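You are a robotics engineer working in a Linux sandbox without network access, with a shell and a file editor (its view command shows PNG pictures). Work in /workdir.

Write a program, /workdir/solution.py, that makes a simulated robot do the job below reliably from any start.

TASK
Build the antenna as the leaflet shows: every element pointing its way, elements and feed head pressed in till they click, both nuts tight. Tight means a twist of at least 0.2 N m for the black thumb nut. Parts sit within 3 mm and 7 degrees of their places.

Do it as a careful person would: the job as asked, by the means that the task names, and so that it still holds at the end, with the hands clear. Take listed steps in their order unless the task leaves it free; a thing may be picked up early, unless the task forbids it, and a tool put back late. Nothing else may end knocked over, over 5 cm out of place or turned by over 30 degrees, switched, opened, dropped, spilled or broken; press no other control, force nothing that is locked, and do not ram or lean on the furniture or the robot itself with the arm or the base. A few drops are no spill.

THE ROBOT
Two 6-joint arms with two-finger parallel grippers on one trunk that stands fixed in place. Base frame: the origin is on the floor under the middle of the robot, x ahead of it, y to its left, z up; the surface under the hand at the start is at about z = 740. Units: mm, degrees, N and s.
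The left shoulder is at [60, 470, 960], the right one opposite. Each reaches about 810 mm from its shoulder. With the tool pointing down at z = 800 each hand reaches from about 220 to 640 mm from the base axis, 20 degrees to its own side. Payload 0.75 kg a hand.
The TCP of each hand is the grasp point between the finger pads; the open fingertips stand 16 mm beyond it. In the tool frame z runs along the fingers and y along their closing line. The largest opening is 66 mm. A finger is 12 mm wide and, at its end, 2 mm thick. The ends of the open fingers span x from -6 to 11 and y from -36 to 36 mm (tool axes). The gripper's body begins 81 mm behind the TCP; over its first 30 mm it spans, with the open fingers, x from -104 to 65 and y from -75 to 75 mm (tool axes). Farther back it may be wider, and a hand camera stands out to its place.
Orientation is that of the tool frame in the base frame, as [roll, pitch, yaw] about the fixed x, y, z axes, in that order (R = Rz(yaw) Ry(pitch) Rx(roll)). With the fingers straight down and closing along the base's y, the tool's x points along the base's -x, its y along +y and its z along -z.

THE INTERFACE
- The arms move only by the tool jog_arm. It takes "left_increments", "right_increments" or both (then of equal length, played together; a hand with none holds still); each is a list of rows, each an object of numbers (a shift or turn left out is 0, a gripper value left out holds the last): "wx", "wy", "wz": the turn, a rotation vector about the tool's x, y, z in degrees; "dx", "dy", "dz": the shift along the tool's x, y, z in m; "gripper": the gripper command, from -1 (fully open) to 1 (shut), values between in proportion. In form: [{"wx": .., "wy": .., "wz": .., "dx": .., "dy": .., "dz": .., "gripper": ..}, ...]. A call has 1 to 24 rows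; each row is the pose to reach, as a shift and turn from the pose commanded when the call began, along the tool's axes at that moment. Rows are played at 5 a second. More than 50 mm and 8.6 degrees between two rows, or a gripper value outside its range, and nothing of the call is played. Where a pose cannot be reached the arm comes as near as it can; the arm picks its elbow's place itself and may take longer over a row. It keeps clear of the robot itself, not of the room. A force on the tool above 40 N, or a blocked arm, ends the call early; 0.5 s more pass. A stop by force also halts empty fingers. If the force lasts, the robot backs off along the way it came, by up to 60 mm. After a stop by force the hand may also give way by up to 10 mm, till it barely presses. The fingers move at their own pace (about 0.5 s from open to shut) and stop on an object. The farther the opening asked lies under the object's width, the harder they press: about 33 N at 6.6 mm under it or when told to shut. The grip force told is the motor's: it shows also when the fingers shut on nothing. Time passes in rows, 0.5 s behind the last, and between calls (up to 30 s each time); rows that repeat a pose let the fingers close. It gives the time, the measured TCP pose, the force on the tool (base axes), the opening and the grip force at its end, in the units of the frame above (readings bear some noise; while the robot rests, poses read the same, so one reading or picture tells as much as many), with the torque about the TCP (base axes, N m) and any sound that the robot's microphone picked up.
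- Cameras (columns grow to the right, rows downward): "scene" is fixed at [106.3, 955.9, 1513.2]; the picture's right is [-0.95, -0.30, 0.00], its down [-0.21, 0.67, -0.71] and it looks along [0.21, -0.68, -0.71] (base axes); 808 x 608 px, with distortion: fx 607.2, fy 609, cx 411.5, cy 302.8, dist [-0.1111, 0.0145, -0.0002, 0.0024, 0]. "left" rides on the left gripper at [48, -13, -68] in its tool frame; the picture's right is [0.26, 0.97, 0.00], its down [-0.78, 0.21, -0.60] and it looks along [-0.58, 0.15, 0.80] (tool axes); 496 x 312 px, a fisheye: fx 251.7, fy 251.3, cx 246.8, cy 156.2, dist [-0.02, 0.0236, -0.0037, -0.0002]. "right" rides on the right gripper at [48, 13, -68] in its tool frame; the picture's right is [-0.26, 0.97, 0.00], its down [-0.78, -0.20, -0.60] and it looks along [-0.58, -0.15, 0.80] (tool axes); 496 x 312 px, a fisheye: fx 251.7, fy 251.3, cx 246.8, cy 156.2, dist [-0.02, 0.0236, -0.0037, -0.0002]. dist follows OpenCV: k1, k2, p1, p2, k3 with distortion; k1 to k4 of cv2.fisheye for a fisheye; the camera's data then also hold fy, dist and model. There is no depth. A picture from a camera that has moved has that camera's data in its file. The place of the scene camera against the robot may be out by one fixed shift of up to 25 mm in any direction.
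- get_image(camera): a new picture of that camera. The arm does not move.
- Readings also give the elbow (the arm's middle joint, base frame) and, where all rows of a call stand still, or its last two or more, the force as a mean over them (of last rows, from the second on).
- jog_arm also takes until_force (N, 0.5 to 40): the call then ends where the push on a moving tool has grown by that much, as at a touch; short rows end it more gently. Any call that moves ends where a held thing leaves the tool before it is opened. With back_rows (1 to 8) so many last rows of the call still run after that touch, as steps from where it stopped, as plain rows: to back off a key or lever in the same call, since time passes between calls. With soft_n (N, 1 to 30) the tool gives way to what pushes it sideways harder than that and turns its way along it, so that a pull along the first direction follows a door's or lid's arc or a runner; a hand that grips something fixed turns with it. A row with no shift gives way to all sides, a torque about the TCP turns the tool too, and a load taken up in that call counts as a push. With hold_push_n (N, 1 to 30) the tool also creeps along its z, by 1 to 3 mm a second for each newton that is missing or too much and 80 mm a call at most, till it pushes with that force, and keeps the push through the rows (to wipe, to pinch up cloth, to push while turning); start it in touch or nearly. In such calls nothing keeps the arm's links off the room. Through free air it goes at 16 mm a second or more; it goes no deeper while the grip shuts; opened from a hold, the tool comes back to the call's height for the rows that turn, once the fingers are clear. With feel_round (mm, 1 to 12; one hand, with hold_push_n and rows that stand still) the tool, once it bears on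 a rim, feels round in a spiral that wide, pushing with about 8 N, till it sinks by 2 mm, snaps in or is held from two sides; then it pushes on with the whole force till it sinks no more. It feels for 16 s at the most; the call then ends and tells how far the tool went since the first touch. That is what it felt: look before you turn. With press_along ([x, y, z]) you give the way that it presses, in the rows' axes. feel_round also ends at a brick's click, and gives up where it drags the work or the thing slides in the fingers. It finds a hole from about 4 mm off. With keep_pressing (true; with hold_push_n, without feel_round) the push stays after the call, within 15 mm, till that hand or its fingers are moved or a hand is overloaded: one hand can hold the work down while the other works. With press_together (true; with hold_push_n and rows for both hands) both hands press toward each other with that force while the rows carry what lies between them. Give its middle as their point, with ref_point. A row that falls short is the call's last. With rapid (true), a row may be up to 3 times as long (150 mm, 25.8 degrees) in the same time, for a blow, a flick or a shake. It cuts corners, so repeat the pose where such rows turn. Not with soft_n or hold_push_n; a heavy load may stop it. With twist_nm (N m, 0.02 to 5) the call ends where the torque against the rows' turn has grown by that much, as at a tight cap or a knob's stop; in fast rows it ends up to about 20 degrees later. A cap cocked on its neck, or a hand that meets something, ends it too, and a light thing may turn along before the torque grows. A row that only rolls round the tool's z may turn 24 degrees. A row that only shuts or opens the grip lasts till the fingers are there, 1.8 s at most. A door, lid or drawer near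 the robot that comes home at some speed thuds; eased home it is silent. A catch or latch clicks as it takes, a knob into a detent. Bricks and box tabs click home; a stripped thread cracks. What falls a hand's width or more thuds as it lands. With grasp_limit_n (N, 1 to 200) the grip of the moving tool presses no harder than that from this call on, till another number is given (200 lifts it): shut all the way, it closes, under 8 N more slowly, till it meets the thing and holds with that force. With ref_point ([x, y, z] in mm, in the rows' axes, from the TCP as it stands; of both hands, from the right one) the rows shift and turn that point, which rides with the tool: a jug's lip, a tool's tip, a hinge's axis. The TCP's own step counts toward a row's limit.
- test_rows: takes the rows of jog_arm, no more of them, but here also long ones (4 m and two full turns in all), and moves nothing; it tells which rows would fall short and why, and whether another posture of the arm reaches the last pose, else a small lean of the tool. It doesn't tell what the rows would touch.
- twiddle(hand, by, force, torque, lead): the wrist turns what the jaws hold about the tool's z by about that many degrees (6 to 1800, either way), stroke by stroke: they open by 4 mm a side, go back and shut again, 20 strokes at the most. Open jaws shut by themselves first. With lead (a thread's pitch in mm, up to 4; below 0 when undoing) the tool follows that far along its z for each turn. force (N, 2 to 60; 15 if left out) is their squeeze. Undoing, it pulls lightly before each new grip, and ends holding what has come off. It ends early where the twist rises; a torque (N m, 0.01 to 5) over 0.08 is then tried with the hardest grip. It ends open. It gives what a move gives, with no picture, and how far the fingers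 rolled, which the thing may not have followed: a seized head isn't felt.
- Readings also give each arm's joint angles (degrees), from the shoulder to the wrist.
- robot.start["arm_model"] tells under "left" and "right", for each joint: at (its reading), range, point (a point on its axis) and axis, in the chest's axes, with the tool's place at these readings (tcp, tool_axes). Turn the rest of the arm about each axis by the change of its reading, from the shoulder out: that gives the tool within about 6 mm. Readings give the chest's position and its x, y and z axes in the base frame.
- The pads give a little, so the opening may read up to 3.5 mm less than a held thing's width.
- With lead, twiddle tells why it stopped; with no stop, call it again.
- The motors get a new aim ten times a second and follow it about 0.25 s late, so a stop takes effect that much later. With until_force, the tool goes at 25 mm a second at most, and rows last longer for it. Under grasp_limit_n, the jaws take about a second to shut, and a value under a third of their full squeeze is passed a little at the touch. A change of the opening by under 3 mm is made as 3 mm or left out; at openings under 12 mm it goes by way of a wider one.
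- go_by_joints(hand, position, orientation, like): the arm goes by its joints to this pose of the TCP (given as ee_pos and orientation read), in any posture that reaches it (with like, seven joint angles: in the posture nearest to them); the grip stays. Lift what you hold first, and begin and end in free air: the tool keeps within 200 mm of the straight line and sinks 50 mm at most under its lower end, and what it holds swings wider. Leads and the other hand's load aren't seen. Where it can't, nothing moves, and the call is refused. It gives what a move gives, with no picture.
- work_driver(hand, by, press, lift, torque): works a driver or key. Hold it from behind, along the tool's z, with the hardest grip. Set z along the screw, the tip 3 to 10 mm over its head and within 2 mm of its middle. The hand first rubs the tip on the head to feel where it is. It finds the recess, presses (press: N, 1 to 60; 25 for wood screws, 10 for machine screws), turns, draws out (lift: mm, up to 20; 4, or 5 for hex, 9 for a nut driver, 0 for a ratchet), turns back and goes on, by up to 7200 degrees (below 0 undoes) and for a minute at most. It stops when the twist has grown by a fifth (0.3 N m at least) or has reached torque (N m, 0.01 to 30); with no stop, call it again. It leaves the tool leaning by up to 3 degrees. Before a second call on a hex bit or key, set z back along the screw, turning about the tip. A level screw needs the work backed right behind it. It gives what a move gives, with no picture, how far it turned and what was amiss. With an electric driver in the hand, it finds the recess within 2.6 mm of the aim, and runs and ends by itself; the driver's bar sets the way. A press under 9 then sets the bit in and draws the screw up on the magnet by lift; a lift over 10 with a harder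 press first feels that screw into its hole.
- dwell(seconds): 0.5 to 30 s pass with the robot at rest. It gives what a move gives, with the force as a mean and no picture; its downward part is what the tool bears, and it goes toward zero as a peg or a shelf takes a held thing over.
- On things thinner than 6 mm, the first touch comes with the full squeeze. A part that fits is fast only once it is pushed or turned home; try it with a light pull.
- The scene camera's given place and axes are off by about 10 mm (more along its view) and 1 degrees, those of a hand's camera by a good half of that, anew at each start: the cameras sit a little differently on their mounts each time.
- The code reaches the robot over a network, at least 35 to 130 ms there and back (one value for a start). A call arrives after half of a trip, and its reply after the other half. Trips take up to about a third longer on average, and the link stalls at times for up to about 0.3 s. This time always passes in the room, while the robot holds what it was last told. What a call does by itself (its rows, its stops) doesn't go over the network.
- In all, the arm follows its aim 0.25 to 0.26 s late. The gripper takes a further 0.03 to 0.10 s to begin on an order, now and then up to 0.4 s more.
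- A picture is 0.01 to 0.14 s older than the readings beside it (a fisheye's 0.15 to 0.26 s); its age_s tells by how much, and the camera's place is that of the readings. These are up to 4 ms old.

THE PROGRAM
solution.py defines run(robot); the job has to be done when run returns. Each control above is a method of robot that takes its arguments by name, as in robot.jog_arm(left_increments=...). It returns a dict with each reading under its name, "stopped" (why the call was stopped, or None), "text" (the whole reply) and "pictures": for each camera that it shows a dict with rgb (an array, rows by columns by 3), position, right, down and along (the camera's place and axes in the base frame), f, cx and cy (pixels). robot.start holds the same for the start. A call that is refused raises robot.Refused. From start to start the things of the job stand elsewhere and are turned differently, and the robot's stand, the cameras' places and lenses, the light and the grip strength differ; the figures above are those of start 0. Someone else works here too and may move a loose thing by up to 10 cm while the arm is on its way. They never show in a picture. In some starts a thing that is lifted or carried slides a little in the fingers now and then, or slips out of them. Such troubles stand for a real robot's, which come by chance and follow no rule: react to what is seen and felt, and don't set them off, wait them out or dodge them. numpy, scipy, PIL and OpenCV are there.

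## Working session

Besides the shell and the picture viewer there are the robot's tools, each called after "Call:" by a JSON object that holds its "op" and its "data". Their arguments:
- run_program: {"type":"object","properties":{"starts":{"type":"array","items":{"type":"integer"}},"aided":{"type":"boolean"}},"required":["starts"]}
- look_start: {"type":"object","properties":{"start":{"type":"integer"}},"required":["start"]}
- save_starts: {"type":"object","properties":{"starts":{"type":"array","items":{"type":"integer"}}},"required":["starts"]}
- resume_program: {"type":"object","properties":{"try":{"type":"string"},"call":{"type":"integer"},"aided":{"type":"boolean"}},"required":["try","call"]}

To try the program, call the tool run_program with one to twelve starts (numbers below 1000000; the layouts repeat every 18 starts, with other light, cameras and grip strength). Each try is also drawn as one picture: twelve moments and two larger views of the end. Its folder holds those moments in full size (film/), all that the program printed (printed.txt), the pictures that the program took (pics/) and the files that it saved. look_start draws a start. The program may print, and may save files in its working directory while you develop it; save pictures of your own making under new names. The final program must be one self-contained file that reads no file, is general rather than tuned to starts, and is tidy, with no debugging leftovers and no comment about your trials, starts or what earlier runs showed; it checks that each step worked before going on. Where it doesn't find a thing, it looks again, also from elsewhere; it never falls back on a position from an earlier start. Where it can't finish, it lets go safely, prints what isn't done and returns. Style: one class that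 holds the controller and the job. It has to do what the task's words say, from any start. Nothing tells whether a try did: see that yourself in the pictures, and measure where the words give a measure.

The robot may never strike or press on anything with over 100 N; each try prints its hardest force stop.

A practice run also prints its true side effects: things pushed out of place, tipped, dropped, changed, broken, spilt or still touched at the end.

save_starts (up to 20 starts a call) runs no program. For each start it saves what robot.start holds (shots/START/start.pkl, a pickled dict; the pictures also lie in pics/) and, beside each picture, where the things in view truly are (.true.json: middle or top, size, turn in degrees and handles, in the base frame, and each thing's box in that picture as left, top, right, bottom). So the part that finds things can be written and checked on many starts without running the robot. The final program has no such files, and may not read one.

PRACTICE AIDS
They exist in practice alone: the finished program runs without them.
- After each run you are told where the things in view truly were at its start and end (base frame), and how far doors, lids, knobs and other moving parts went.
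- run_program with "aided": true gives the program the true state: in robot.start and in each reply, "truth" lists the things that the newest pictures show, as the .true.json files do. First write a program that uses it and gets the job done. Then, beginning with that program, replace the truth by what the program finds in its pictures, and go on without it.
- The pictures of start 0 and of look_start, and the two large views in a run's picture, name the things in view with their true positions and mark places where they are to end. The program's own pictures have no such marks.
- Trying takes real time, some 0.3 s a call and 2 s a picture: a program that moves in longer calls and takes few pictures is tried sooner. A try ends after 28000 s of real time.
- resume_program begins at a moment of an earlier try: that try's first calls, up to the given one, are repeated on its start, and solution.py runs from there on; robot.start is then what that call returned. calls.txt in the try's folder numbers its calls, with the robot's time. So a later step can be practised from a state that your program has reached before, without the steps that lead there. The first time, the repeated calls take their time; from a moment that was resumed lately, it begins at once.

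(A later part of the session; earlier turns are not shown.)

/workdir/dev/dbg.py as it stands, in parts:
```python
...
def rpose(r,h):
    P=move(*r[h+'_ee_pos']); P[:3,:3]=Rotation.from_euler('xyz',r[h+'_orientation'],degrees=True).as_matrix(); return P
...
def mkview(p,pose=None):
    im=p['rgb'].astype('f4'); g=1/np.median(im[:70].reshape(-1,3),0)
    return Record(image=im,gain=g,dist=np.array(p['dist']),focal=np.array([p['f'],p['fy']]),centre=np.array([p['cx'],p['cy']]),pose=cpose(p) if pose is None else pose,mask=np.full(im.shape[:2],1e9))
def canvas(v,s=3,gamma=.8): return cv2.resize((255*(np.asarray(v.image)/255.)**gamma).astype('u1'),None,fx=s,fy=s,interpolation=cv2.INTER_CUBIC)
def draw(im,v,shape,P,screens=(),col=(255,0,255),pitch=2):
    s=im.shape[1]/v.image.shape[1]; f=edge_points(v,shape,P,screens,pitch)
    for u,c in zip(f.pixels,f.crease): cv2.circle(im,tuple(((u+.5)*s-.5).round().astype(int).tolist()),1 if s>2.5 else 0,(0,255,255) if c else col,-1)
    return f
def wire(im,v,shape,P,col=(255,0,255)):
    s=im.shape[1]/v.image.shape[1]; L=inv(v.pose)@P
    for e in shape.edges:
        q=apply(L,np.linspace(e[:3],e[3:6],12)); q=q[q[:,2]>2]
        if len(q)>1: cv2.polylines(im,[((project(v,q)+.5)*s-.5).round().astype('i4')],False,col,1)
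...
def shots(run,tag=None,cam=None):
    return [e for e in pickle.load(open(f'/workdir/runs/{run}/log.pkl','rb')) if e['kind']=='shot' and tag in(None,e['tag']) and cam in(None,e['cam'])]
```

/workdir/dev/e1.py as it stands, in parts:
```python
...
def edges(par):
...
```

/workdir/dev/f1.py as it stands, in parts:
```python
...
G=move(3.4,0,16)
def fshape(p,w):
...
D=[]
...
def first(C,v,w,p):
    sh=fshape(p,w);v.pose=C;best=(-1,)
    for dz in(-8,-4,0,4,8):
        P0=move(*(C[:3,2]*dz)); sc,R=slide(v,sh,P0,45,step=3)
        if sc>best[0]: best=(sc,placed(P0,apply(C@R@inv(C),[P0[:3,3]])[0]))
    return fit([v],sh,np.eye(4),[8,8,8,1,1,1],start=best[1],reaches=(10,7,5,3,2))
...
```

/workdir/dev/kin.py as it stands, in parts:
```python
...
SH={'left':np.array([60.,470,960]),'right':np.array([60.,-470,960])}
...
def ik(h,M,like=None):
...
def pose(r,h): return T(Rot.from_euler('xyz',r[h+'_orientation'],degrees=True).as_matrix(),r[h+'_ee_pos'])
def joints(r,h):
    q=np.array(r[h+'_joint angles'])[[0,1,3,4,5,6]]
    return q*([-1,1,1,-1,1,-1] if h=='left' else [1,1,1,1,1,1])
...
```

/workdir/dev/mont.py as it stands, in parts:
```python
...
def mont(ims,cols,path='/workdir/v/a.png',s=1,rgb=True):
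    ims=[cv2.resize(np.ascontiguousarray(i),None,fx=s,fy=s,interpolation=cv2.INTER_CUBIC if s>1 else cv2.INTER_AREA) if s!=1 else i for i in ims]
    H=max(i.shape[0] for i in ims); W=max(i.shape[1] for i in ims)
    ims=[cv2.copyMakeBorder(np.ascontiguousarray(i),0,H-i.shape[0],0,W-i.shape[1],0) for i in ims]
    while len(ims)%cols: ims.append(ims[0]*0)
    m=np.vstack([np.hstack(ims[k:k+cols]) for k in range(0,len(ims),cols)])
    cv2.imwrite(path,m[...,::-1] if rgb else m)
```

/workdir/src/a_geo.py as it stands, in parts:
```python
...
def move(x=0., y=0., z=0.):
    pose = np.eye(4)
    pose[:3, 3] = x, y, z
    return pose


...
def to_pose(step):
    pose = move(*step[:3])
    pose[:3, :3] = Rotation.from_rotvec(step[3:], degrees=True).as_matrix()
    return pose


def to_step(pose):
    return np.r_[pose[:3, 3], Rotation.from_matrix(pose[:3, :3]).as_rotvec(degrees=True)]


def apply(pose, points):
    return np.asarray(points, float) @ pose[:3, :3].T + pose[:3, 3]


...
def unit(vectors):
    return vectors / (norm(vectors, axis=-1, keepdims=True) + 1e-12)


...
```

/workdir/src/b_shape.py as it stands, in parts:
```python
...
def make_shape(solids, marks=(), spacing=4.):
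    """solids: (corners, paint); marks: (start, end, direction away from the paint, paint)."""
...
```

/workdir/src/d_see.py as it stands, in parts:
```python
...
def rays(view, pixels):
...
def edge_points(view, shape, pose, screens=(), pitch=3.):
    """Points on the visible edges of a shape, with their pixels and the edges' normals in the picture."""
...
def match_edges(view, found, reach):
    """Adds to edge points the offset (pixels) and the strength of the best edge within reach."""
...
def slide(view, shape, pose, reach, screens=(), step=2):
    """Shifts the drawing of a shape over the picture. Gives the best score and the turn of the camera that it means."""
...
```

View /workdir/v/a.png

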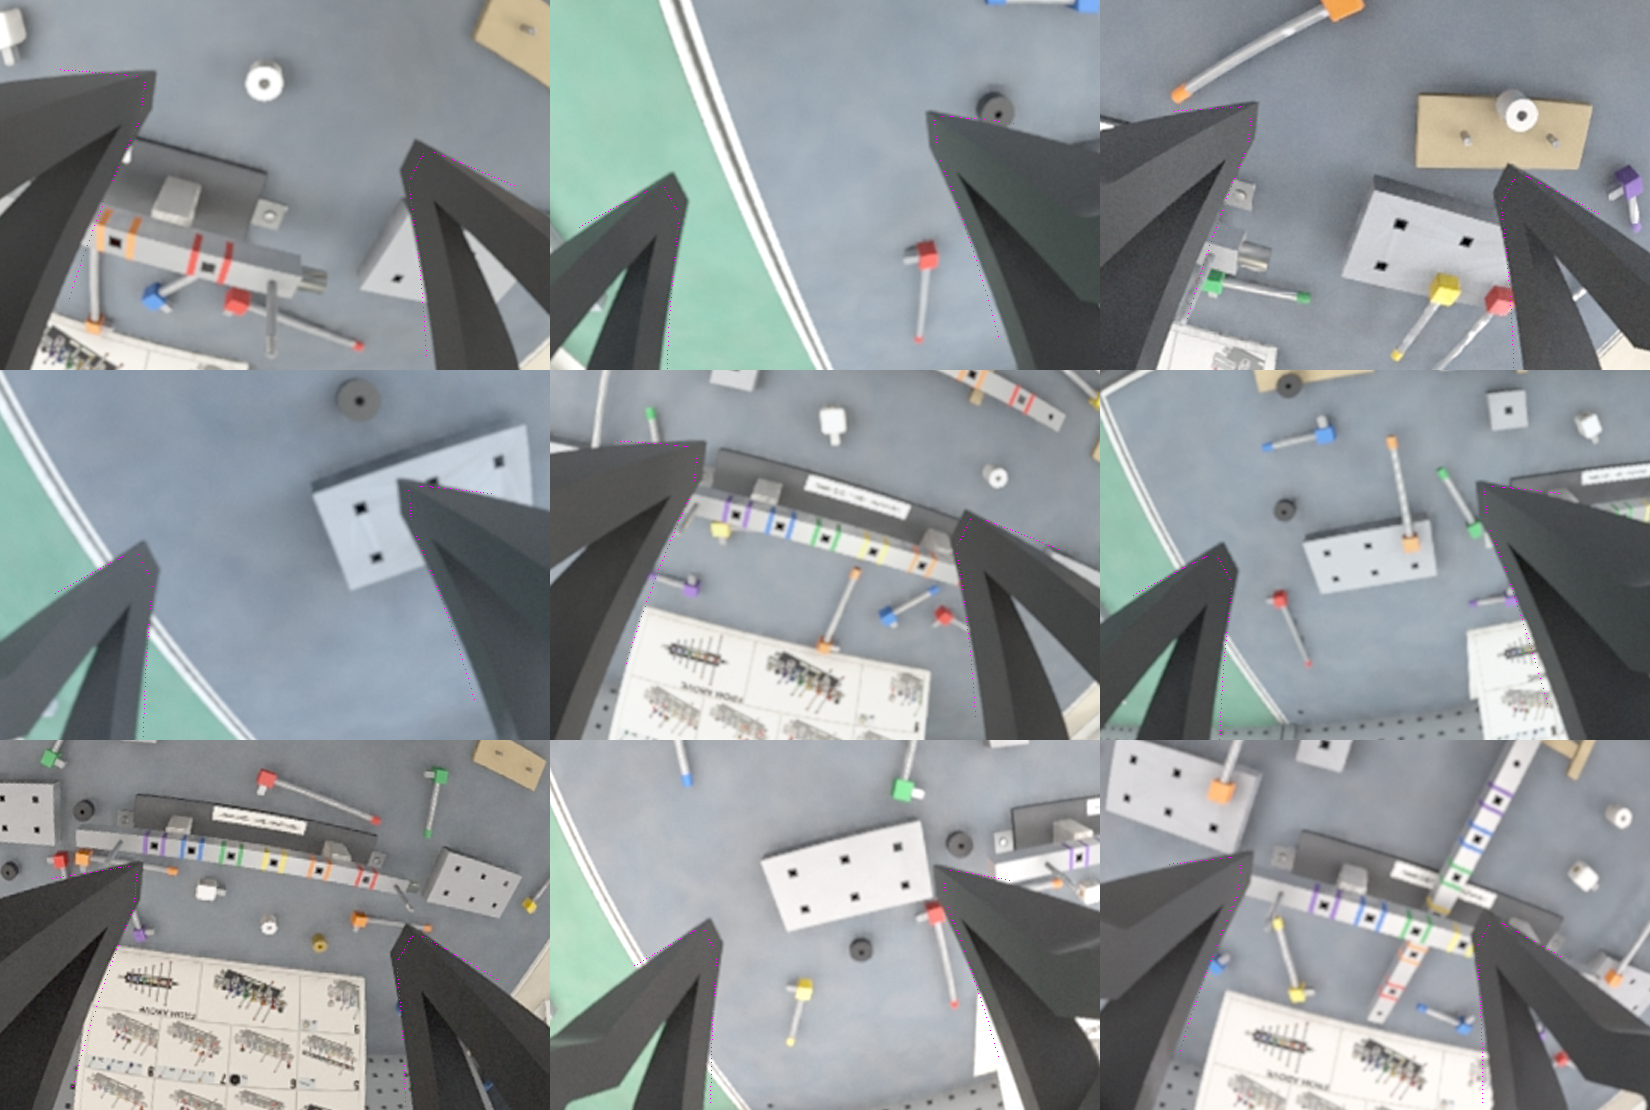

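```bash
cd /workdir/dev; cat > f2.py <<'E'
from f1 import *
p=np.array([5,.4,0.075,.27,.3,1,0,0.])
X=[first(C,*V[0],p).pose for C,V in D]
def gather(p,X,reach):
    O=[]
    for (C,V),P in zip(D,X):
        o=[]
        for v,w in V:
            v.pose=C; sh=fshape(p,w); R=[];I=[];W=[]
            for i in range(6):
                s1=Record(**vars(sh)); s1.edges=sh.edges[i:i+1]; f=match_edges(v,edge_points(v,s1,P,pitch=3 if i%3==0 else 6),reach)
                R.append(rays(v,f.pixels+f.normals*f.offset[:,None])@C[:3,:3].T); I+=[i]*len(f.offset); W.append(f.strength)
            o.append((w,np.vstack(R),np.array(I),np.concatenate(W)))
        O.append(o)
    return O
def lines(p,w):
    half,kx,ky,ox,oy,t,y0,e=p; m=[]
    for s in(-1,1):
        y=lambda d:s*(w/2+y0+d)
        m+=[[[-half,y(0),e],[half,y(0),-e]],[[-half,y(0),0],[-half-kx*40,y(ky*40),-40]],[[half,y(t),0],[half+ox*24,y(t+oy*24),-24]]]
    return np.array(m)
def res1(p,x,C,o):
    P=to_pose(x);r=[]
    for w,R,I,W in o:
        L=apply(P,lines(p,w))-C[:3,3]; n=unit(np.cross(L[:,0],L[:,1])); r.append((n[I]*R).sum(1)*252*W)
    return np.concatenate(r)
x=np.array([to_step(P) for P in X]); p0=p.copy()
for it,reach in enumerate((9,7,5,4,3,3,2,2)):
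    O=gather(p,[to_pose(a) for a in x],reach); n=len(x)
    for inner in range(3):
        H=np.zeros((8+6*n,)*2);g=np.zeros(8+6*n);rr=[]
        for k in range(n):
            z=np.r_[p,x[k]];f=lambda z:res1(z[:8],z[8:],D[k][0],O[k]); r=f(z); J=np.array([(f(z+1e-4*e)-r)/1e-4 for e in np.eye(14)]).T
            w=1/(1+(r/(reach*.3))**2)**2; id=np.r_[:8,8+6*k:14+6*k]; H[np.ix_(id,id)]+=J.T*w@J; g[id]+=J.T@(w*r); rr.append(r)
        pr=1/np.r_[[1,.3,.3,.15,.15,1,1,.02],np.tile([4,4,4,.5,.5,.5],n)]**2; z=np.r_[p-p0,x.ravel()]
        d=-np.linalg.solve(H+np.diag(pr),g+pr*z); p=p+d[:8]; x=x+d[8:].reshape(n,6)
    print(reach,np.round(p,3).tolist(),np.median(abs(np.concatenate(rr))))
print(x[:12]);print(x[4:].mean(0),x[4:].std(0)); print([round(float(np.median(abs(r))),2) for r in rr])
out=[]
for (C,V),a in zip(D,x):
    v,w=V[-1]; im=canvas(v,2,.6); draw(im,v,fshape(p,w),to_pose(a)); out.append(im[80:480,200:800])
mont(out[:6],3); pickle.dump((p,x),open('/tmp/fing.pkl','wb'))
E
python3 f2.py
```

```text
9 [4.927, 0.361, 0.099, 0.198, 0.434, 1.845, -0.147, -0.0] 0.11463827135241506
7 [4.905, 0.36, 0.099, 0.2, 0.434, 1.881, -0.152, 0.001] 0.10268772719712857
5 [4.893, 0.36, 0.1, 0.2, 0.435, 1.95, -0.157, 0.001] 0.09753307319099513
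4 [4.894, 0.361, 0.1, 0.199, 0.438, 1.939, -0.161, 0.001] 0.0961149900530699
3 [4.892, 0.361, 0.1, 0.199, 0.439, 1.937, -0.165, 0.001] 0.09549404582733785
3 [4.896, 0.362, 0.101, 0.199, 0.441, 1.896, -0.17, 0.001] 0.093864838038604
2 [4.895, 0.363, 0.101, 0.198, 0.441, 1.88, -0.179, 0.001] 0.09352801250259479
2 [4.896, 0.363, 0.101, 0.198, 0.441, 1.873, -0.18, 0.001] 0.09297609967023233
[[ 9.62  1.24 -0.01  0.01 -0.07  0.5 ]
 [ 2.15 -5.22 -2.53 -0.31  0.14  0.32]
 [ 1.59  2.03  0.16  0.16 -0.4  -0.08]
 [ 0.13  2.01 -1.69 -0.07  0.11 -0.43]
 [ 9.54  1.2   0.13  0.04 -0.03  0.4 ]
 [ 2.42 -5.14 -2.6  -0.2   0.08  0.3 ]
 [-0.93  0.51 -6.79  0.02  0.17 -0.04]
 [-8.74 -0.41  8.35  0.1   0.1  -0.21]
 [-4.77 -0.06  7.14 -0.11 -0.01  0.49]
 [ 1.2   1.01  5.37 -0.01  0.22  0.33]
 [ 4.56 -1.39 -1.13  0.02 -0.18  0.22]
 [ 5.82  3.   -6.39 -0.19  0.18  0.01]]
[-1.26 -1.31  0.64  0.08  0.01 -0.03] [5.18 3.6  3.99 0.23 0.13 0.28]
[0.1, 0.08, 0.13, 0.1, 0.07, 0.08, 0.08, 0.09, 0.12, 0.1, 0.08, 0.06, 0.1, 0.09, 0.11, 0.07, 0.08, 0.07, 0.1, 0.13, 0.12, 0.09, 0.04, 0.07, 0.11, 0.06, 0.11, 0.1, 0.14, 0.12, 0.13, 0.08, 0.12, 0.08, 0.1, 0.08, 0.08, 0.07, 0.07, 0.11]
```

View /workdir/v/a.png

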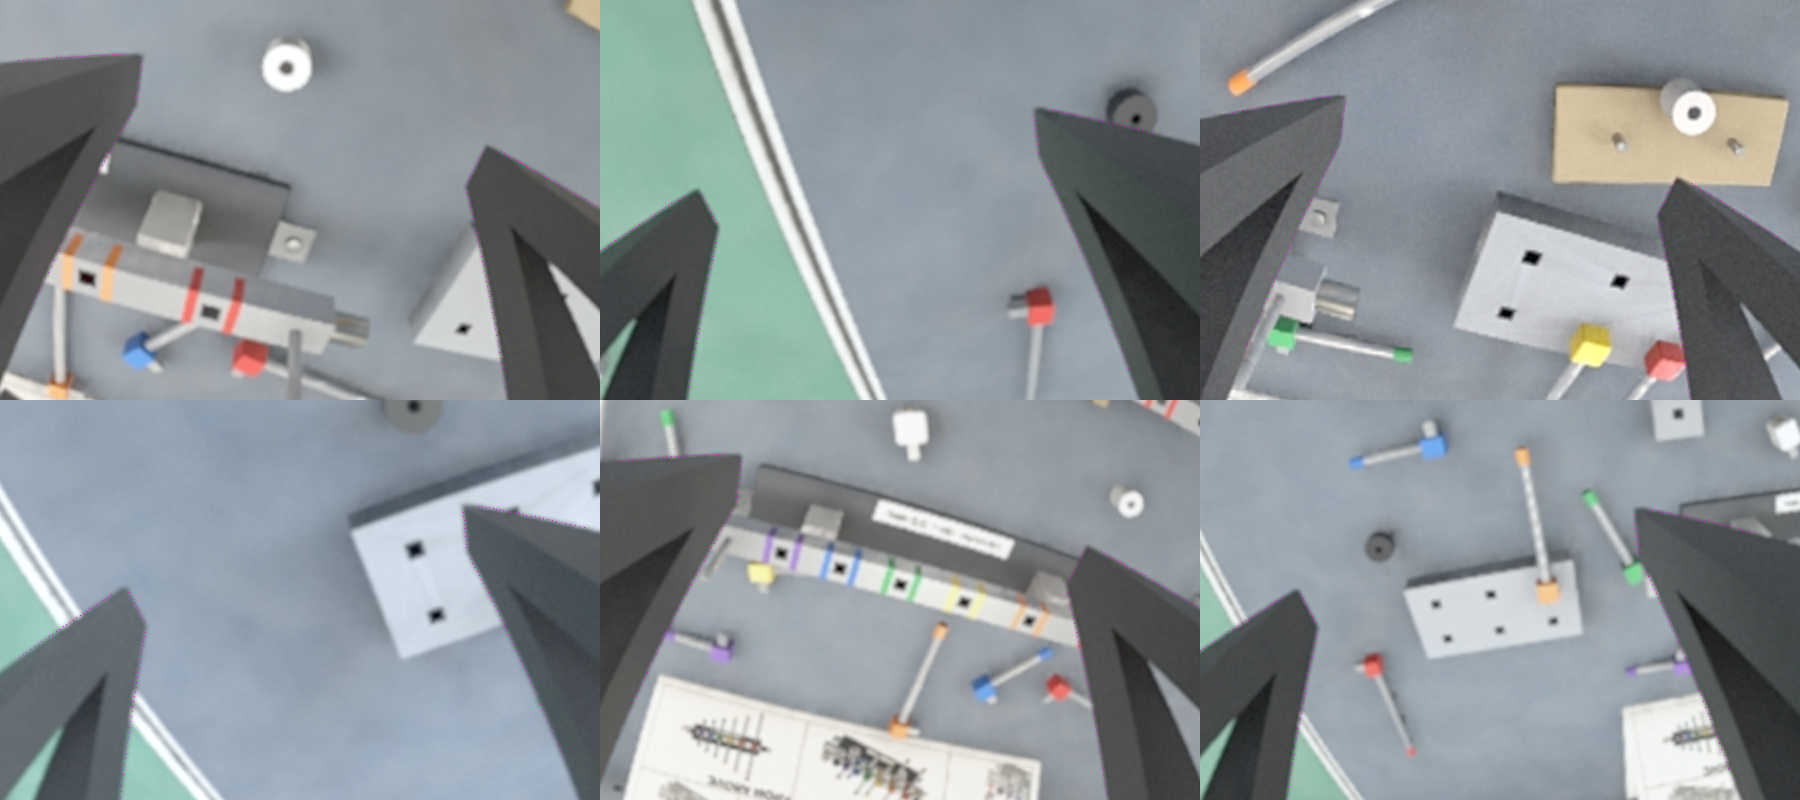

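```bash
cd /workdir/dev; cat > f3.py <<'E'
from f1 import *
p,_=pickle.load(open('/tmp/fing.pkl','rb'))
def finger(w,s):
    P=np.array([(x*k,y,-d) for d,sec in [(0,[(4.9,0),(4.9,1.9)]),(52,[(23.8,5.2),(15.2,24.8)]),(64,[(30,6.4),(30,24),(18,26)]),(80,[(28,8),(28,24)])] for x,y in sec for k in(-1,1)])
    return P*[1,s,1]+[0,s*w/2,0]
def grip(w,side):
    return make_shape([(finger(w,1),'black'),(finger(w,-1),'black'),(box((-30,26),(-72,72),(-125,-80)),'black'),(box((-108,-60),(-22,22),(-150,-97)),'black'),(box((38,62),(side*13-12,side*13+12),(-108,-84)),'black'),(box((-40,30),(-32,32),(-215,-125)),'black')])
S=shots('006_start1','turn','left'); C=D[6][0]; X=first(C,*D[6][1][0],p).pose; C=inv(X)@C
out=[]
for k in(0,1,3,4):
    e=S[k];v=mkview(e['pic'],rpose(e['r'],'left')@G@C); w=e['r']['right_gripper_width']; P=rpose(e['r'],'right')@G
    tip=lambda w:make_shape([(finger(w,s)[finger(w,s)[:,2]>-53],'black') for s in(1,-1)])
    sh=tip(w); best=(-1,)
    for dz in(-15,0,15):
        Q=move(0,0,dz)@P; sc,R=slide(v,sh,Q,50,step=2)
        if sc>best[0]: best=(sc,v.pose@R@inv(v.pose)@Q)
    r=fit([v],sh,best[1],[20,20,20,4,4,4],reaches=(8,6,5,4,3,2,2)); print(to_step(inv(P)@r.pose),r.score,w)
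    im=canvas(v,3.6,.55); wire(im,v,grip(w,1),r.pose); out.append(im[120:1000,380:1300])
mont(out,2)
E
python3 f3.py
```

```text
[ 11.69   9.92 -15.35   0.81  -3.7    1.91] 0.5548783830573063 65.9
[21.29  8.57 -9.21 -0.03  0.29  1.94] 0.43342369676048703 9.4
[  8.01 -16.26  -7.1   -3.53   5.09   0.29] 0.4441453127182022 9.4
[ -2.13  -9.24 -23.31 -10.57   1.27   0.07] 0.2804712623848644 65.9
```

View /workdir/v/a.png

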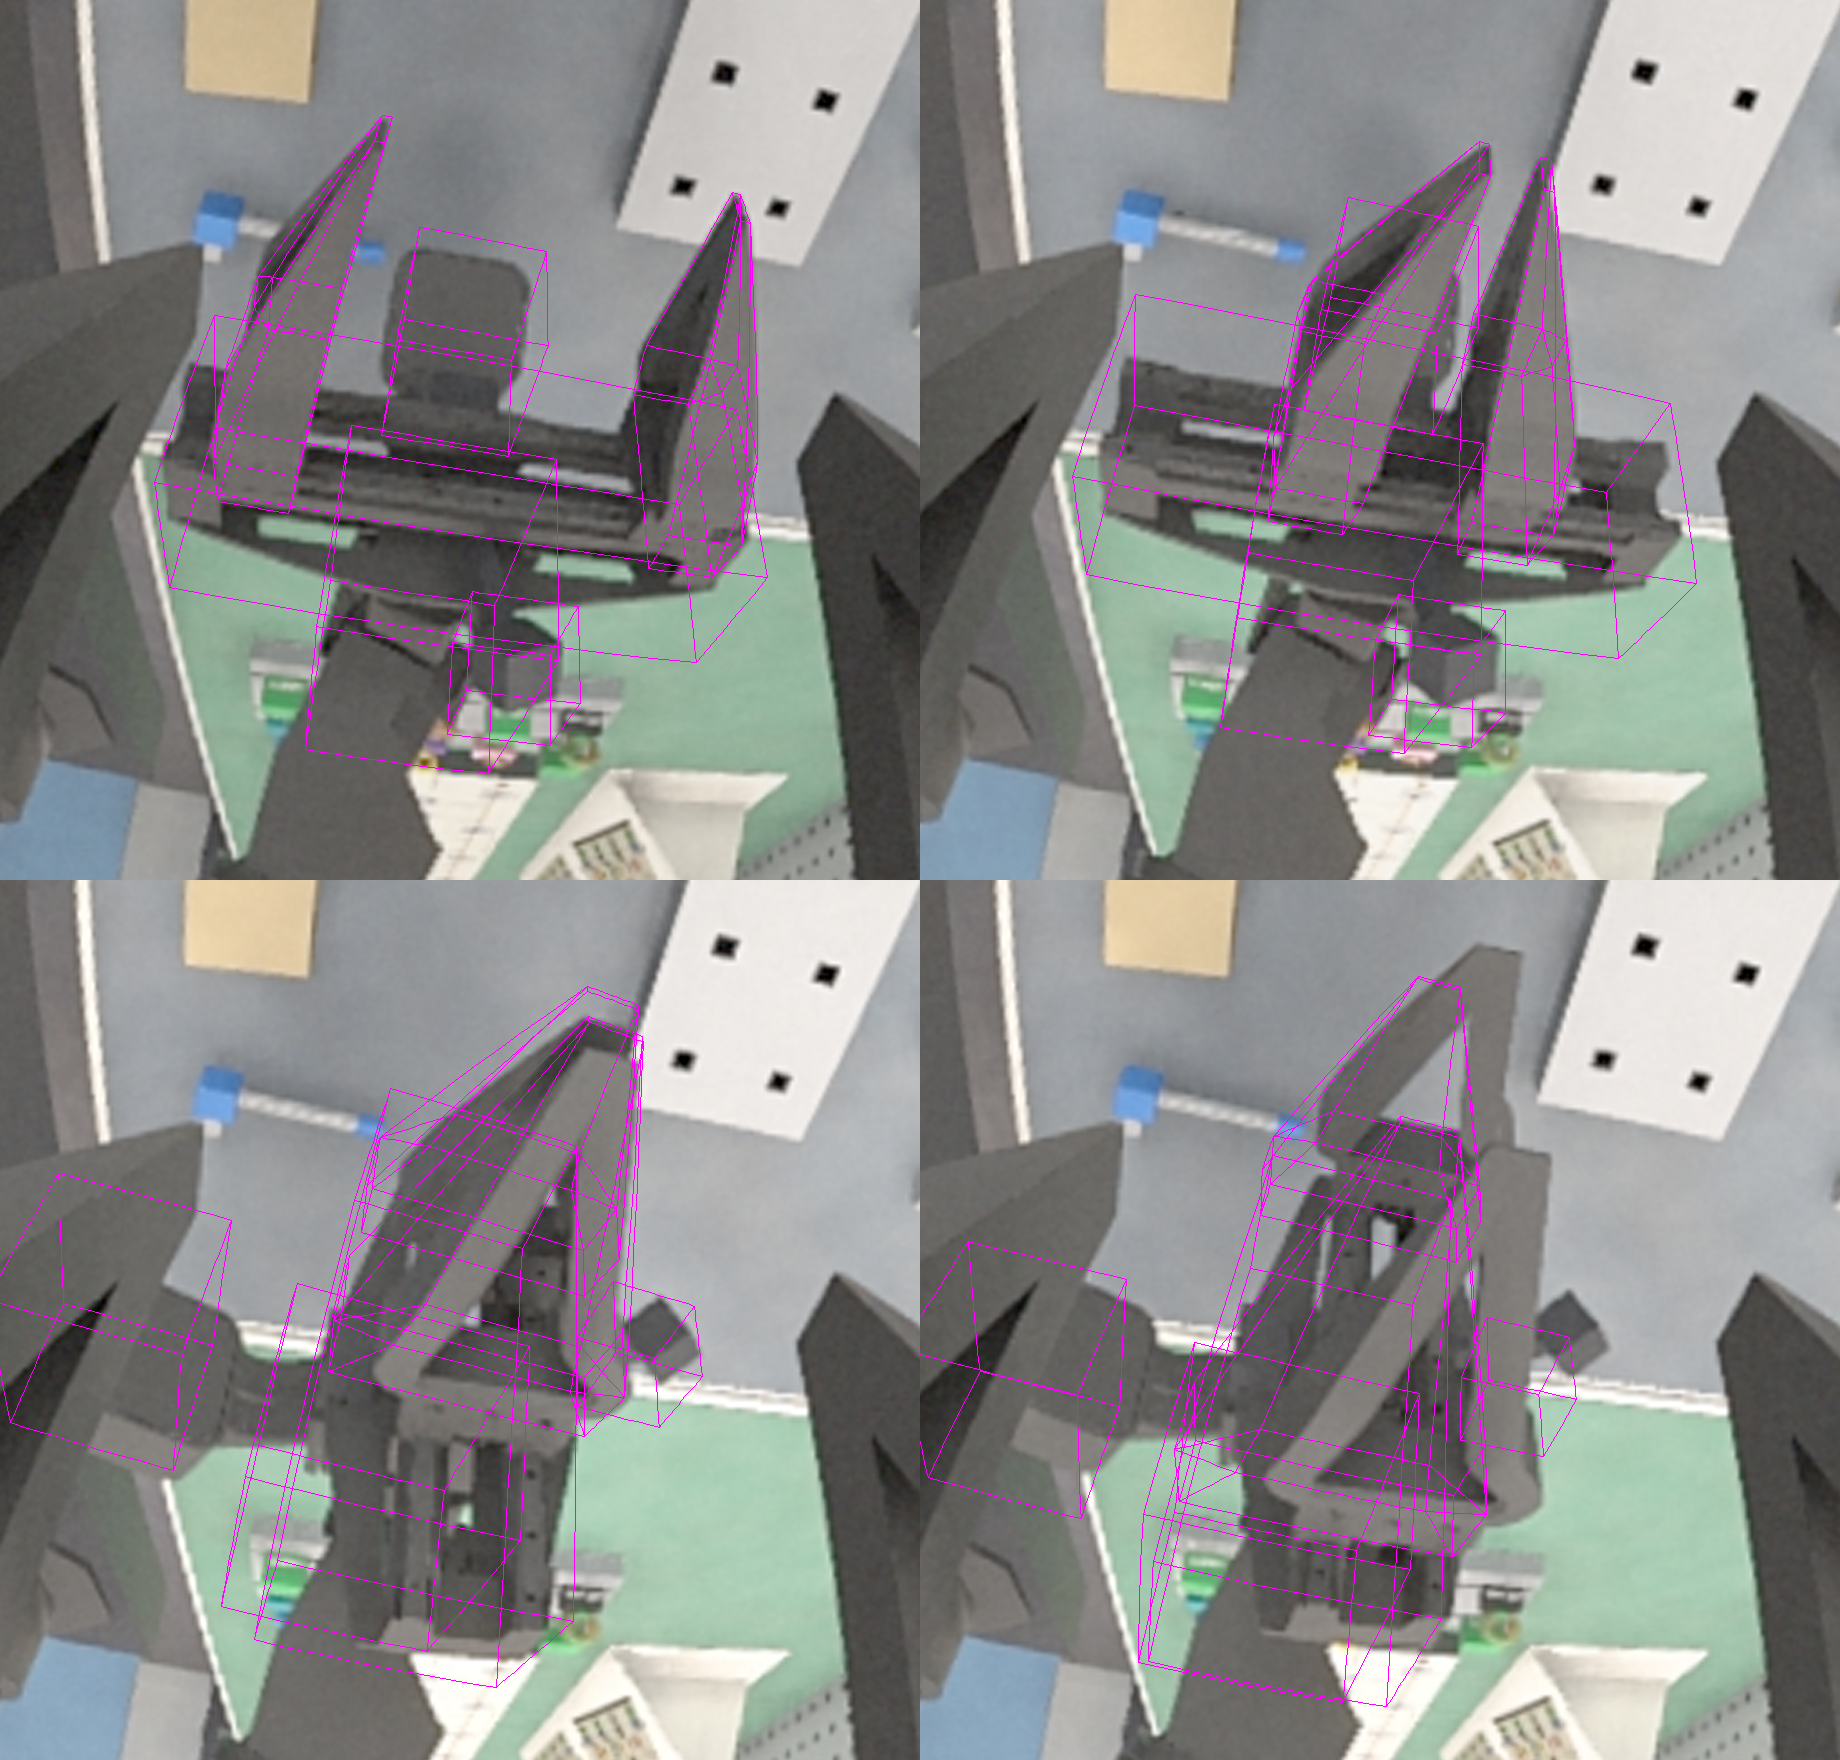

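```bash
cd /workdir/dev; cat > j1.py <<'E'
import pickle,sys
from vis0 import *
for run in ['004_start0','004_start7','006_start9','005_start0','005_start9','005_start1']:
  try: L=pickle.load(open(f'/workdir/runs/{run}/log.pkl','rb'))
  except Exception as e: continue
  for h in SH:
    R=[];prev=None
    for e in L:
        if e['kind']!='move' or e['h']!=h: continue
        q=ik(h,pose(e['r'],h),joints(e['r'],h)); c=ik(h,e['cmd'],q)
        if c is None or q is None: continue
        if prev is not None: R.append(np.r_[q-c,q-prev,q,joints(e['r'],h)-q])
        prev=q
    R=np.array(R)
    if len(R)<12: continue
    print(run,h,len(R),'joint read - ik',R[:,18:].mean(0),R[:,18:].std(0))
    for j in range(6):
        s=''
        for sg in(1,-1):
            for lo,hi in((.15,1),(1,400)):
                m=(R[:,6+j]*sg>lo)&(R[:,6+j]*sg<=hi)
                s+=' | n=%2d %5.2f +-%.2f'%(m.sum(),np.median(R[m,j]),1.48*np.median(abs(R[m,j]-np.median(R[m,j])))) if m.sum() else ' |'+' '*18
        print('  ',j,s)
E
python3 j1.py; ls /workdir/runs/003_start0; head -c 2500 /workdir/runs/003_start0/printed.txt
```

```text
004_start0 left 86 joint read - ik [-0.01  0.   -0.01 -0.    0.03  0.04] [0.04 0.04 0.07 0.05 0.06 0.05]
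   0  | n= 2  0.10 +-0.03 | n=35 -0.06 +-0.12 | n= 8  0.27 +-0.08 | n=30  0.22 +-0.12
   1  | n= 7 -0.55 +-0.17 | n=25 -0.60 +-0.19 | n= 5  2.04 +-0.16 | n=37  1.62 +-0.39
   2  | n= 3 -0.70 +-0.29 | n=43 -0.36 +-0.31 | n= 5  0.25 +-0.06 | n=29  0.50 +-0.48
   3  | n=11 -0.55 +-0.17 | n=29 -0.46 +-0.20 | n=13 -0.28 +-0.25 | n=28 -0.36 +-0.19
   4  | n= 7 -0.24 +-0.52 | n=36 -0.23 +-0.31 | n= 6  0.23 +-0.09 | n=33  0.21 +-0.28
   5  | n= 1  0.71 +-0.00 | n=38 -0.09 +-0.27 | n= 1  0.26 +-0.00 | n=41  0.45 +-0.25
004_start0 right 66 joint read - ik [-0.01  0.01 -0.03 -0.    0.05 -0.05] [0.04 0.08 0.15 0.06 0.1  0.06]
   0  | n= 2 -0.12 +-0.03 | n=24 -0.18 +-0.09 | n= 5  0.20 +-0.12 | n=27  0.18 +-0.06
   1  | n= 3 -0.66 +-0.02 | n=28 -0.49 +-0.24 | n= 2  0.85 +-0.08 | n=24  2.15 +-0.21
   2  | n= 1 -0.72 +-0.00 | n=26 -0.63 +-0.30 |                   | n=32  0.24 +-0.44
   3  | n= 3  0.17 +-0.10 | n=22 -0.00 +-0.11 | n= 4  0.23 +-0.03 | n=30  0.33 +-0.20
   4  | n= 1  0.15 +-0.00 | n=31 -0.03 +-0.31 | n= 2 -0.26 +-0.26 | n=23  0.58 +-0.29
   5  | n= 3 -0.02 +-0.01 | n=25 -0.32 +-0.14 |                   | n=28  0.28 +-0.18
004_start7 left 79 joint read - ik [-0.    0.01 -0.01 -0.01  0.03  0.05] [0.03 0.05 0.08 0.05 0.07 0.05]
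   0  | n=14 -0.08 +-0.10 | n=25 -0.16 +-0.17 | n= 2  0.27 +-0.01 | n=30  0.21 +-0.11
   1  | n= 6 -0.60 +-0.42 | n=27 -0.80 +-0.31 | n= 3  1.82 +-0.95 | n=34  1.67 +-0.43
   2  | n= 2 -0.48 +-0.09 | n=36 -0.59 +-0.42 | n= 1 -0.21 +-0.00 | n=33  0.57 +-0.64
   3  | n= 4 -0.39 +-0.12 | n=37 -0.35 +-0.25 | n= 5 -0.38 +-0.48 | n=28 -0.17 +-0.24
   4  | n= 3  0.10 +-0.64 | n=30 -0.31 +-0.33 | n= 4 -0.12 +-0.70 | n=37  0.42 +-0.29
   5  | n= 3  0.71 +-0.16 | n=35 -0.27 +-0.28 | n= 2  0.34 +-0.22 | n=34  0.49 +-0.25
004_start7 right 79 joint read - ik [-0.01  0.   -0.01  0.    0.02 -0.04] [0.03 0.06 0.1  0.06 0.08 0.05]
   0  | n= 5 -0.14 +-0.02 | n=21 -0.17 +-0.07 | n=13  0.09 +-0.10 | n=31  0.12 +-0.15
   1  | n= 6 -0.44 +-0.13 | n=32 -0.51 +-0.34 | n= 3  1.07 +-1.81 | n=24  2.16 +-0.35
   2  | n= 5 -0.31 +-0.19 | n=28 -0.56 +-0.32 | n= 1  0.11 +-0.00 | n=38  0.29 +-0.41
   3  | n= 4 -0.33 +-0.04 | n=32 -0.11 +-0.15 | n= 3  0.18 +-0.14 | n=33  0.12 +-0.14
   4  | n= 7 -0.23 +-0.39 | n=21 -0.05 +-0.16 | n= 4  0.33 +-0.35 | n=41  0.44 +-0.27
   5  |                   | n=34 -0.32 +-0.19 | n= 1 -0.88 +-0.00 | n=38  0.34 +-0.22
006_start9 left 66 joint read - ik [ 0.    0.01 -0.01 -0.01  0.05  0.04] [0.04 0.04 0.05 0.05 0.05 0.06]
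   0  | n=16 -0.05 +-0.18 | n= 5 -0.21 +-0.11 | n=12  0.29 +-0.15 | n= 6  0.32 +-0.22
   1  | n=14 -0.36 +-0.11 | n= 6 -0.39 +-0.20 | n=18  1.56 +-0.49 | n= 4  1.47 +-0.46
   2  | n=25 -0.41 +-0.33 | n= 7 -0.26 +-0.29 | n=10  0.43 +-0.26 | n= 9  0.41 +-0.39
   3  | n=20 -0.83 +-0.43 | n= 6 -0.63 +-0.66 | n=15  0.02 +-0.43 | n= 7 -0.52 +-0.49
   4  | n=13 -0.05 +-0.18 | n= 8 -0.07 +-0.21 | n=26  0.24 +-0.28 | n= 8  0.27 +-0.29
   5  | n=18  0.53 +-0.52 | n= 8  0.18 +-0.36 | n=19  0.49 +-0.49 | n= 9  0.44 +-0.50
005_start0 left 39 joint read - ik [ 0.01  0.   -0.01 -0.    0.03  0.04] [0.03 0.04 0.05 0.06 0.05 0.06]
   0  | n= 2  0.10 +-0.03 | n=11 -0.04 +-0.07 | n= 3 -0.07 +-0.24 | n= 3  0.11 +-0.01
   1  |                   | n=18 -0.65 +-0.16 |                   | n=18  1.56 +-0.15
   2  |                   | n=18 -0.28 +-0.19 |                   | n=18  0.49 +-0.15
   3  | n= 5 -0.56 +-0.70 | n= 6 -0.89 +-0.13 | n= 7 -0.25 +-0.61 | n= 6 -0.81 +-0.31
   4  |                   | n=16 -0.34 +-0.13 |                   | n=20  0.12 +-0.16
   5  | n= 1  0.39 +-0.00 | n=12  0.26 +-0.26 | n= 8  0.09 +-0.34 | n= 9  0.36 +-0.35
calls.txt
film
film.png
log.pkl
pics
printed.txt
solution.py
start t 2.2 qm [-24.76  14.64 100.29  -0.52  64.19 -24.73] qm-qc [-0.08 -0.94 -0.49 -0.52  0.55 -0.06] pose [ 0.7 -2.8  9.  -0.8 -0.6  0.2] F [1.4, -0.8, 2.3]
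dwell t 4.8 qm [-24.66  14.68 100.5   -0.57  64.03 -24.61] qm-qc [ 0.01 -0.9  -0.27 -0.57  0.38  0.07] pose [ 0.3 -2.   7.7 -0.8 -0.5  0.2] F [0.0, -0.5, 2.6]
j0 3 t 5.8 qm [-21.74  14.88 100.54  -0.67  63.98 -24.35] qm-qc [-0.06 -0.7  -0.24 -0.67  0.33  0.33] pose [-0.09 -2.7   6.1  -0.78 -0.34 -0.1 ] F [0.0, 0.7, 2.4]
j0 2.5 t 6.6 qm [-22.09  14.88 100.64  -0.53  63.6  -24.66] qm-qc [ 0.08 -0.69 -0.14 -0.53 -0.05  0.02] pose [ 1.14 -1.6   5.6  -0.77 -0.64  0.3 ] F [2.8, -1.0, 3.1]
j0 2 t 7.5 qm [-22.37  14.86 100.76  -0.78  63.51 -24.52] qm-qc [ 0.31 -0.72 -0.01 -0.78 -0.14  0.15] pose [ 1.09 -0.72  5.2  -0.98 -0.54  0.5 ] F [-0.9, 0.4, 2.2]
j0 1.5 t 8.3 qm [-23.07  14.98 100.53  -0.47  63.74 -24.66] qm-qc [ 0.1  -0.59 -0.25 -0.47  0.09  0.01] pose [ 1.28 -1.34  5.4  -0.69 -0.52  0.3 ] F [-0.5, 0.9, 1.7]
j0 1 t 9.2 qm [-23.32  14.95 100.66  -0.72  63.65 -24.5 ] qm-qc [ 0.35 -0.63 -0.11 -0.72 -0.    0.17] pose [ 1.29 -0.28  5.   -0.89 -0.42  0.5 ] F [0.7, -0.1, 1.4]
j0 0.5 t 10.0 qm [-23.98  14.99 100.71  -0.48  63.55 -24.57] qm-qc [ 0.19 -0.59 -0.06 -0.48 -0.09  0.1 ] pose [ 1.13 -0.64  4.5  -0.69 -0.51  0.3 ] F [0.3, 0.7, 1.3]
j0 0 t 10.8 qm [-24.33  15.04 100.65  -0.62  63.61 -24.55] qm-qc [ 0.35 -0.53 -0.12 -0.62 -0.04  0.12] pose [ 1.5 -0.1  4.4 -0.8 -0.4  0.5] F [0.4, -0.1, 0.3]
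j0 -0.5 t 11.7 qm [-24.87  15.09 100.61  -0.67  63.7  -24.27] qm-qc [ 0.31 -0.49 -0.17 -0.67  0.06  0.4 ] pose [ 1.2  -0.48  4.3  -0.8  -0.29  0.2 ] F [1.2, -0.6, 1.3]
j0 -1 t 12.5 qm [-25.39  15.05 100.7   -0.63  63.55 -24.41] qm-qc [ 0.29 -0.53 -0.07 -0.63 -0.1   0.27] pose [ 1.22 -0.47  4.1  -0.81 -0.39  0.3 ] F [-0.2, 0.5, 2.1]
j0 -3 t 13.3 qm [-27.38  15.06 100.79  -0.67  63.54 -24.28] qm-qc [ 0.3  -0.52  0.02 -0.67 -0.11  0.39] pose [ 0.7  -0.37  3.6  -0.81 -0.26  0.2 ] F [2.1, -0.4, 2.3]
j0 0 t 14.2 qm [-24.86  15.02 100.85  -0.67  63.52 -24.26] qm-qc [-0.18 -0.55  0.08 -0.67 -0.12  0.42] pose [-0.9 -3.3  3.6 -0.8 -0.3 -0.3] F [-0.2, 0.0, 0.6]
j0 0.2 t 15.0 qm [-24.55  15.06 100.84  -0.67  63.5  -24.25] qm-qc [-0.08 -0.52  0.07 -0.67 -0.15  0.42] pose [-0.49 -2.69  3.4  -0.8  -0.3  -0.2 ] F [0.2, 0.0, 1.7]
j0 0.4 t 15.8 qm [-24.4   15.07 100.88  -0.67  63.44 -24.3 ] qm-qc [-0.13 -0.51  0.11 -0.67 -0.21  0.37] pose [-0.68 -2.99  3.1  -0.8  -0.3  -0.2 ] F [-1.1, -0.1, 1.7]
j0 0.6 t 16.7 qm [-24.11  15.04 100.93  -
```

```bash
cd /workdir/dev; cat e3.py; cat e1.py | head -50
```

```text
from vis0 import *
import pickle,e1
from scipy.optimize import least_squares
exec(open('e2.py').read().split('for name,(out,B)')[0])
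par=np.array([39.2,97.1,148.85,195.57,238.3,279,7.22,12.1,4.05]);P=e1.edges(par)[0]
for name,(out,B) in A.items():
  for h in('left','right'):
    V=[l for l in out if l['cam']==h]
    Q=[ik(h,pose(l['r'],h),joints(l['r'],h)) for l in V]; G=[grav(h,q) for q in Q]
    X0=np.median([inv(pose(l['r'],h))@cam_pose(l['pic']) for l in V],axis=0)
    def Xs(x,mode):
        Bx=T(Rz(x[3]),B[:3,3]+np.r_[x[:2],0]);o=[]
        for l,q,g in zip(V,Q,G):
            dq=x[10:16]*(mode>0)+(mode>1)*x[16:22]*g+(mode>2)*x[22:28]*np.tanh(g/.02)
            o.append(inv(fk(h,q+dq)@X0@ex(x[4:10]))@Bx)
        return o
    def res(x,mode): return [((proj(l['pic'],ap(X,P[l['ok']]))-l['m'][l['ok']])*l['n'][l['ok']]).sum(1) for l,X in zip(V,Xs(x,mode))]
    x=np.zeros(28)
    for mode in (1,2,3):
        pr=np.r_[.02,.02,1,.5,.2,.2,.2,1.5,1.5,1.5,[.5]*6,[1]*12]
        r=least_squares(lambda x:np.r_[np.concatenate(res(x,mode))*.2,x*pr*.3],x,loss='cauchy',f_scale=.4 if mode>1 else 1,max_nfev=30);x=r.x
        print(name,h,mode,'B',r.x[:4],'cam',r.x[4:10],'\n   dq',r.x[10:16],'flex',r.x[16:22],'play',r.x[22:],'\n  ',np.array([np.sqrt((e**2).mean()) for e in res(x,mode)]).round(1))
from vis0 import *; from mont import *
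import pickle,sys
from scipy.optimize import least_squares
# socket centres as blobs inside colour bands -> PnP, then edge refinement
S=np.array([39.2,97.6,148.5,195.3,237.8,279])
HUE=[0,27,53,135,217,268]
def maps(rgb):
    hsv=cv2.cvtColor(rgb.astype('f4')/255,cv2.COLOR_RGB2HSV)
    return [np.clip(1.5-abs((hsv[...,0]-h+180)%360-180)/[10,10,10,30,15,20][i],0,1)*np.clip((hsv[...,1]-.35)/.15,0,1)*(hsv[...,2]>.2) for i,h in enumerate(HUE)]
def edges(par):
    S,b0,b1,hw=par[:6],par[6],par[7],par[8]
    P=[];N=[];K=[]
    for i,s in enumerate(S):
        for x in np.linspace(-7.5,7.5,6):
            for sg in(-1,1):
                P+= [[x,-s+sg*b0,0],[x,-s+sg*b1,0]];N+=[[0,-sg,0],[0,sg,0]];K+=[i,i]
        for t in np.linspace(-.6,.6,4):
            for sg in(-1,1):
                P+=[[t*hw,-s+sg*hw,0],[sg*hw,-s+t*hw,0]];N+=[[0,sg,0],[sg,0,0]];K+=[6,6]
    return np.array(P,float),np.array(N,float),np.array(K)
W=np.array([[1,-.5,-.5],[1,0,-1],[.5,.5,-1],[-.7,1,-.3],[-1,0,1],[0,-1,1],[-.33,-.33,-.33]])
def match(pic,X,par,R):
    P,N,K=edges(par);u=proj(pic,ap(X,P));Tn=np.cross(N,[0,0,1]);t=proj(pic,ap(X,P+.1*Tn))-u;n=np.c_[-t[:,1],t[:,0]];n/=np.linalg.norm(n,axis=1)[:,None]
    n*=np.sign(((proj(pic,ap(X,P+.1*N))-u)*n).sum(1))[:,None]
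    s=np.arange(-R-1,R+1.01,.5);pr=(samp(pic['rgb'].astype('f4'),u[:,None]+n[:,None]*s[None,:,None])*W[K][:,None]).sum(-1)
    g=pr[:,:-2]-pr[:,2:];j=g[:,1:-1].argmax(1)+1;a=np.arange(len(j));gm,g0,gp=g[a,j-1],g[a,j],g[a,j+1]
    d=s[j+1]+.5*np.clip(.5*(gm-gp)/np.minimum(gm-2*g0+gp,-1e-3),-1,1)
    dist=np.linalg.norm(ap(X,P),axis=1)
    ok=(g0>10)&(u[:,0]>3)&(u[:,0]<492)&(u[:,1]>3)&(u[:,1]<308)&(dist<260)&(pic['dark'][np.clip(u[:,1],0,311).astype(int),np.clip(u[:,0],0,495).astype(int)]==0)
    return ok,u+n*d[:,None],n
def run(path,B):
  L=[l for l in pickle.load(open(path,'rb')) if l['kind']=='shot']
  par=np.r_[S,7.5,12.5,4.2];out=[];ims=[]
  for h in('left','right'):
    V=[l for l in L if l['tag']=='boom' and l['cam']==h]
    dark=cv2.dilate((np.median([l['pic']['rgb'].max(2) for l in V],axis=0)<62).astype('u1'),np.ones((7,7)))
    for l in V:
        pic=l['pic'];pic['dark']=dark;C=cam_pose(pic);X=inv(C)@B;M=np.stack([cv2.GaussianBlur(m.astype('f4'),(0,0),2.5) for m in maps(pic['rgb'])],-1)
        P=np.array([[x,-s+sg*10,0] for s in S for sg in(-1,1) for x in(-7,0,7)]);K=np.repeat(range(6),6)
        best=(-1,)
        for roll in np.arange(-8,8.1,2):
          for dz in(-12,0,12):
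            g=np.array([[0,0,dz,a,b,roll] for a in np.arange(-8,8.1,.8) for b in np.arange(-8,8.1,.8)])
            Q=np.einsum('nij,kj->nki',Rot.from_rotvec(g[:,3:],degrees=True).as_matrix(),ap(X,P))+g[:,None,:3]
            sc=samp(M,proj(pic,Q))[:,np.arange(36),K].sum(1)
            if sc.max()>best[0]: best=(sc.max(),g[sc.argmax()])
        X=ex(best[1])@X
        for R in(5,4,3,2,2):
            ok,m,n=match(pic,X,par,R);P=edges(par)[0]
            f=lambda x:np.r_[((proj(pic,ap(ex(x)@X,P))-m)*n).sum(1)[ok],x*.02]
```

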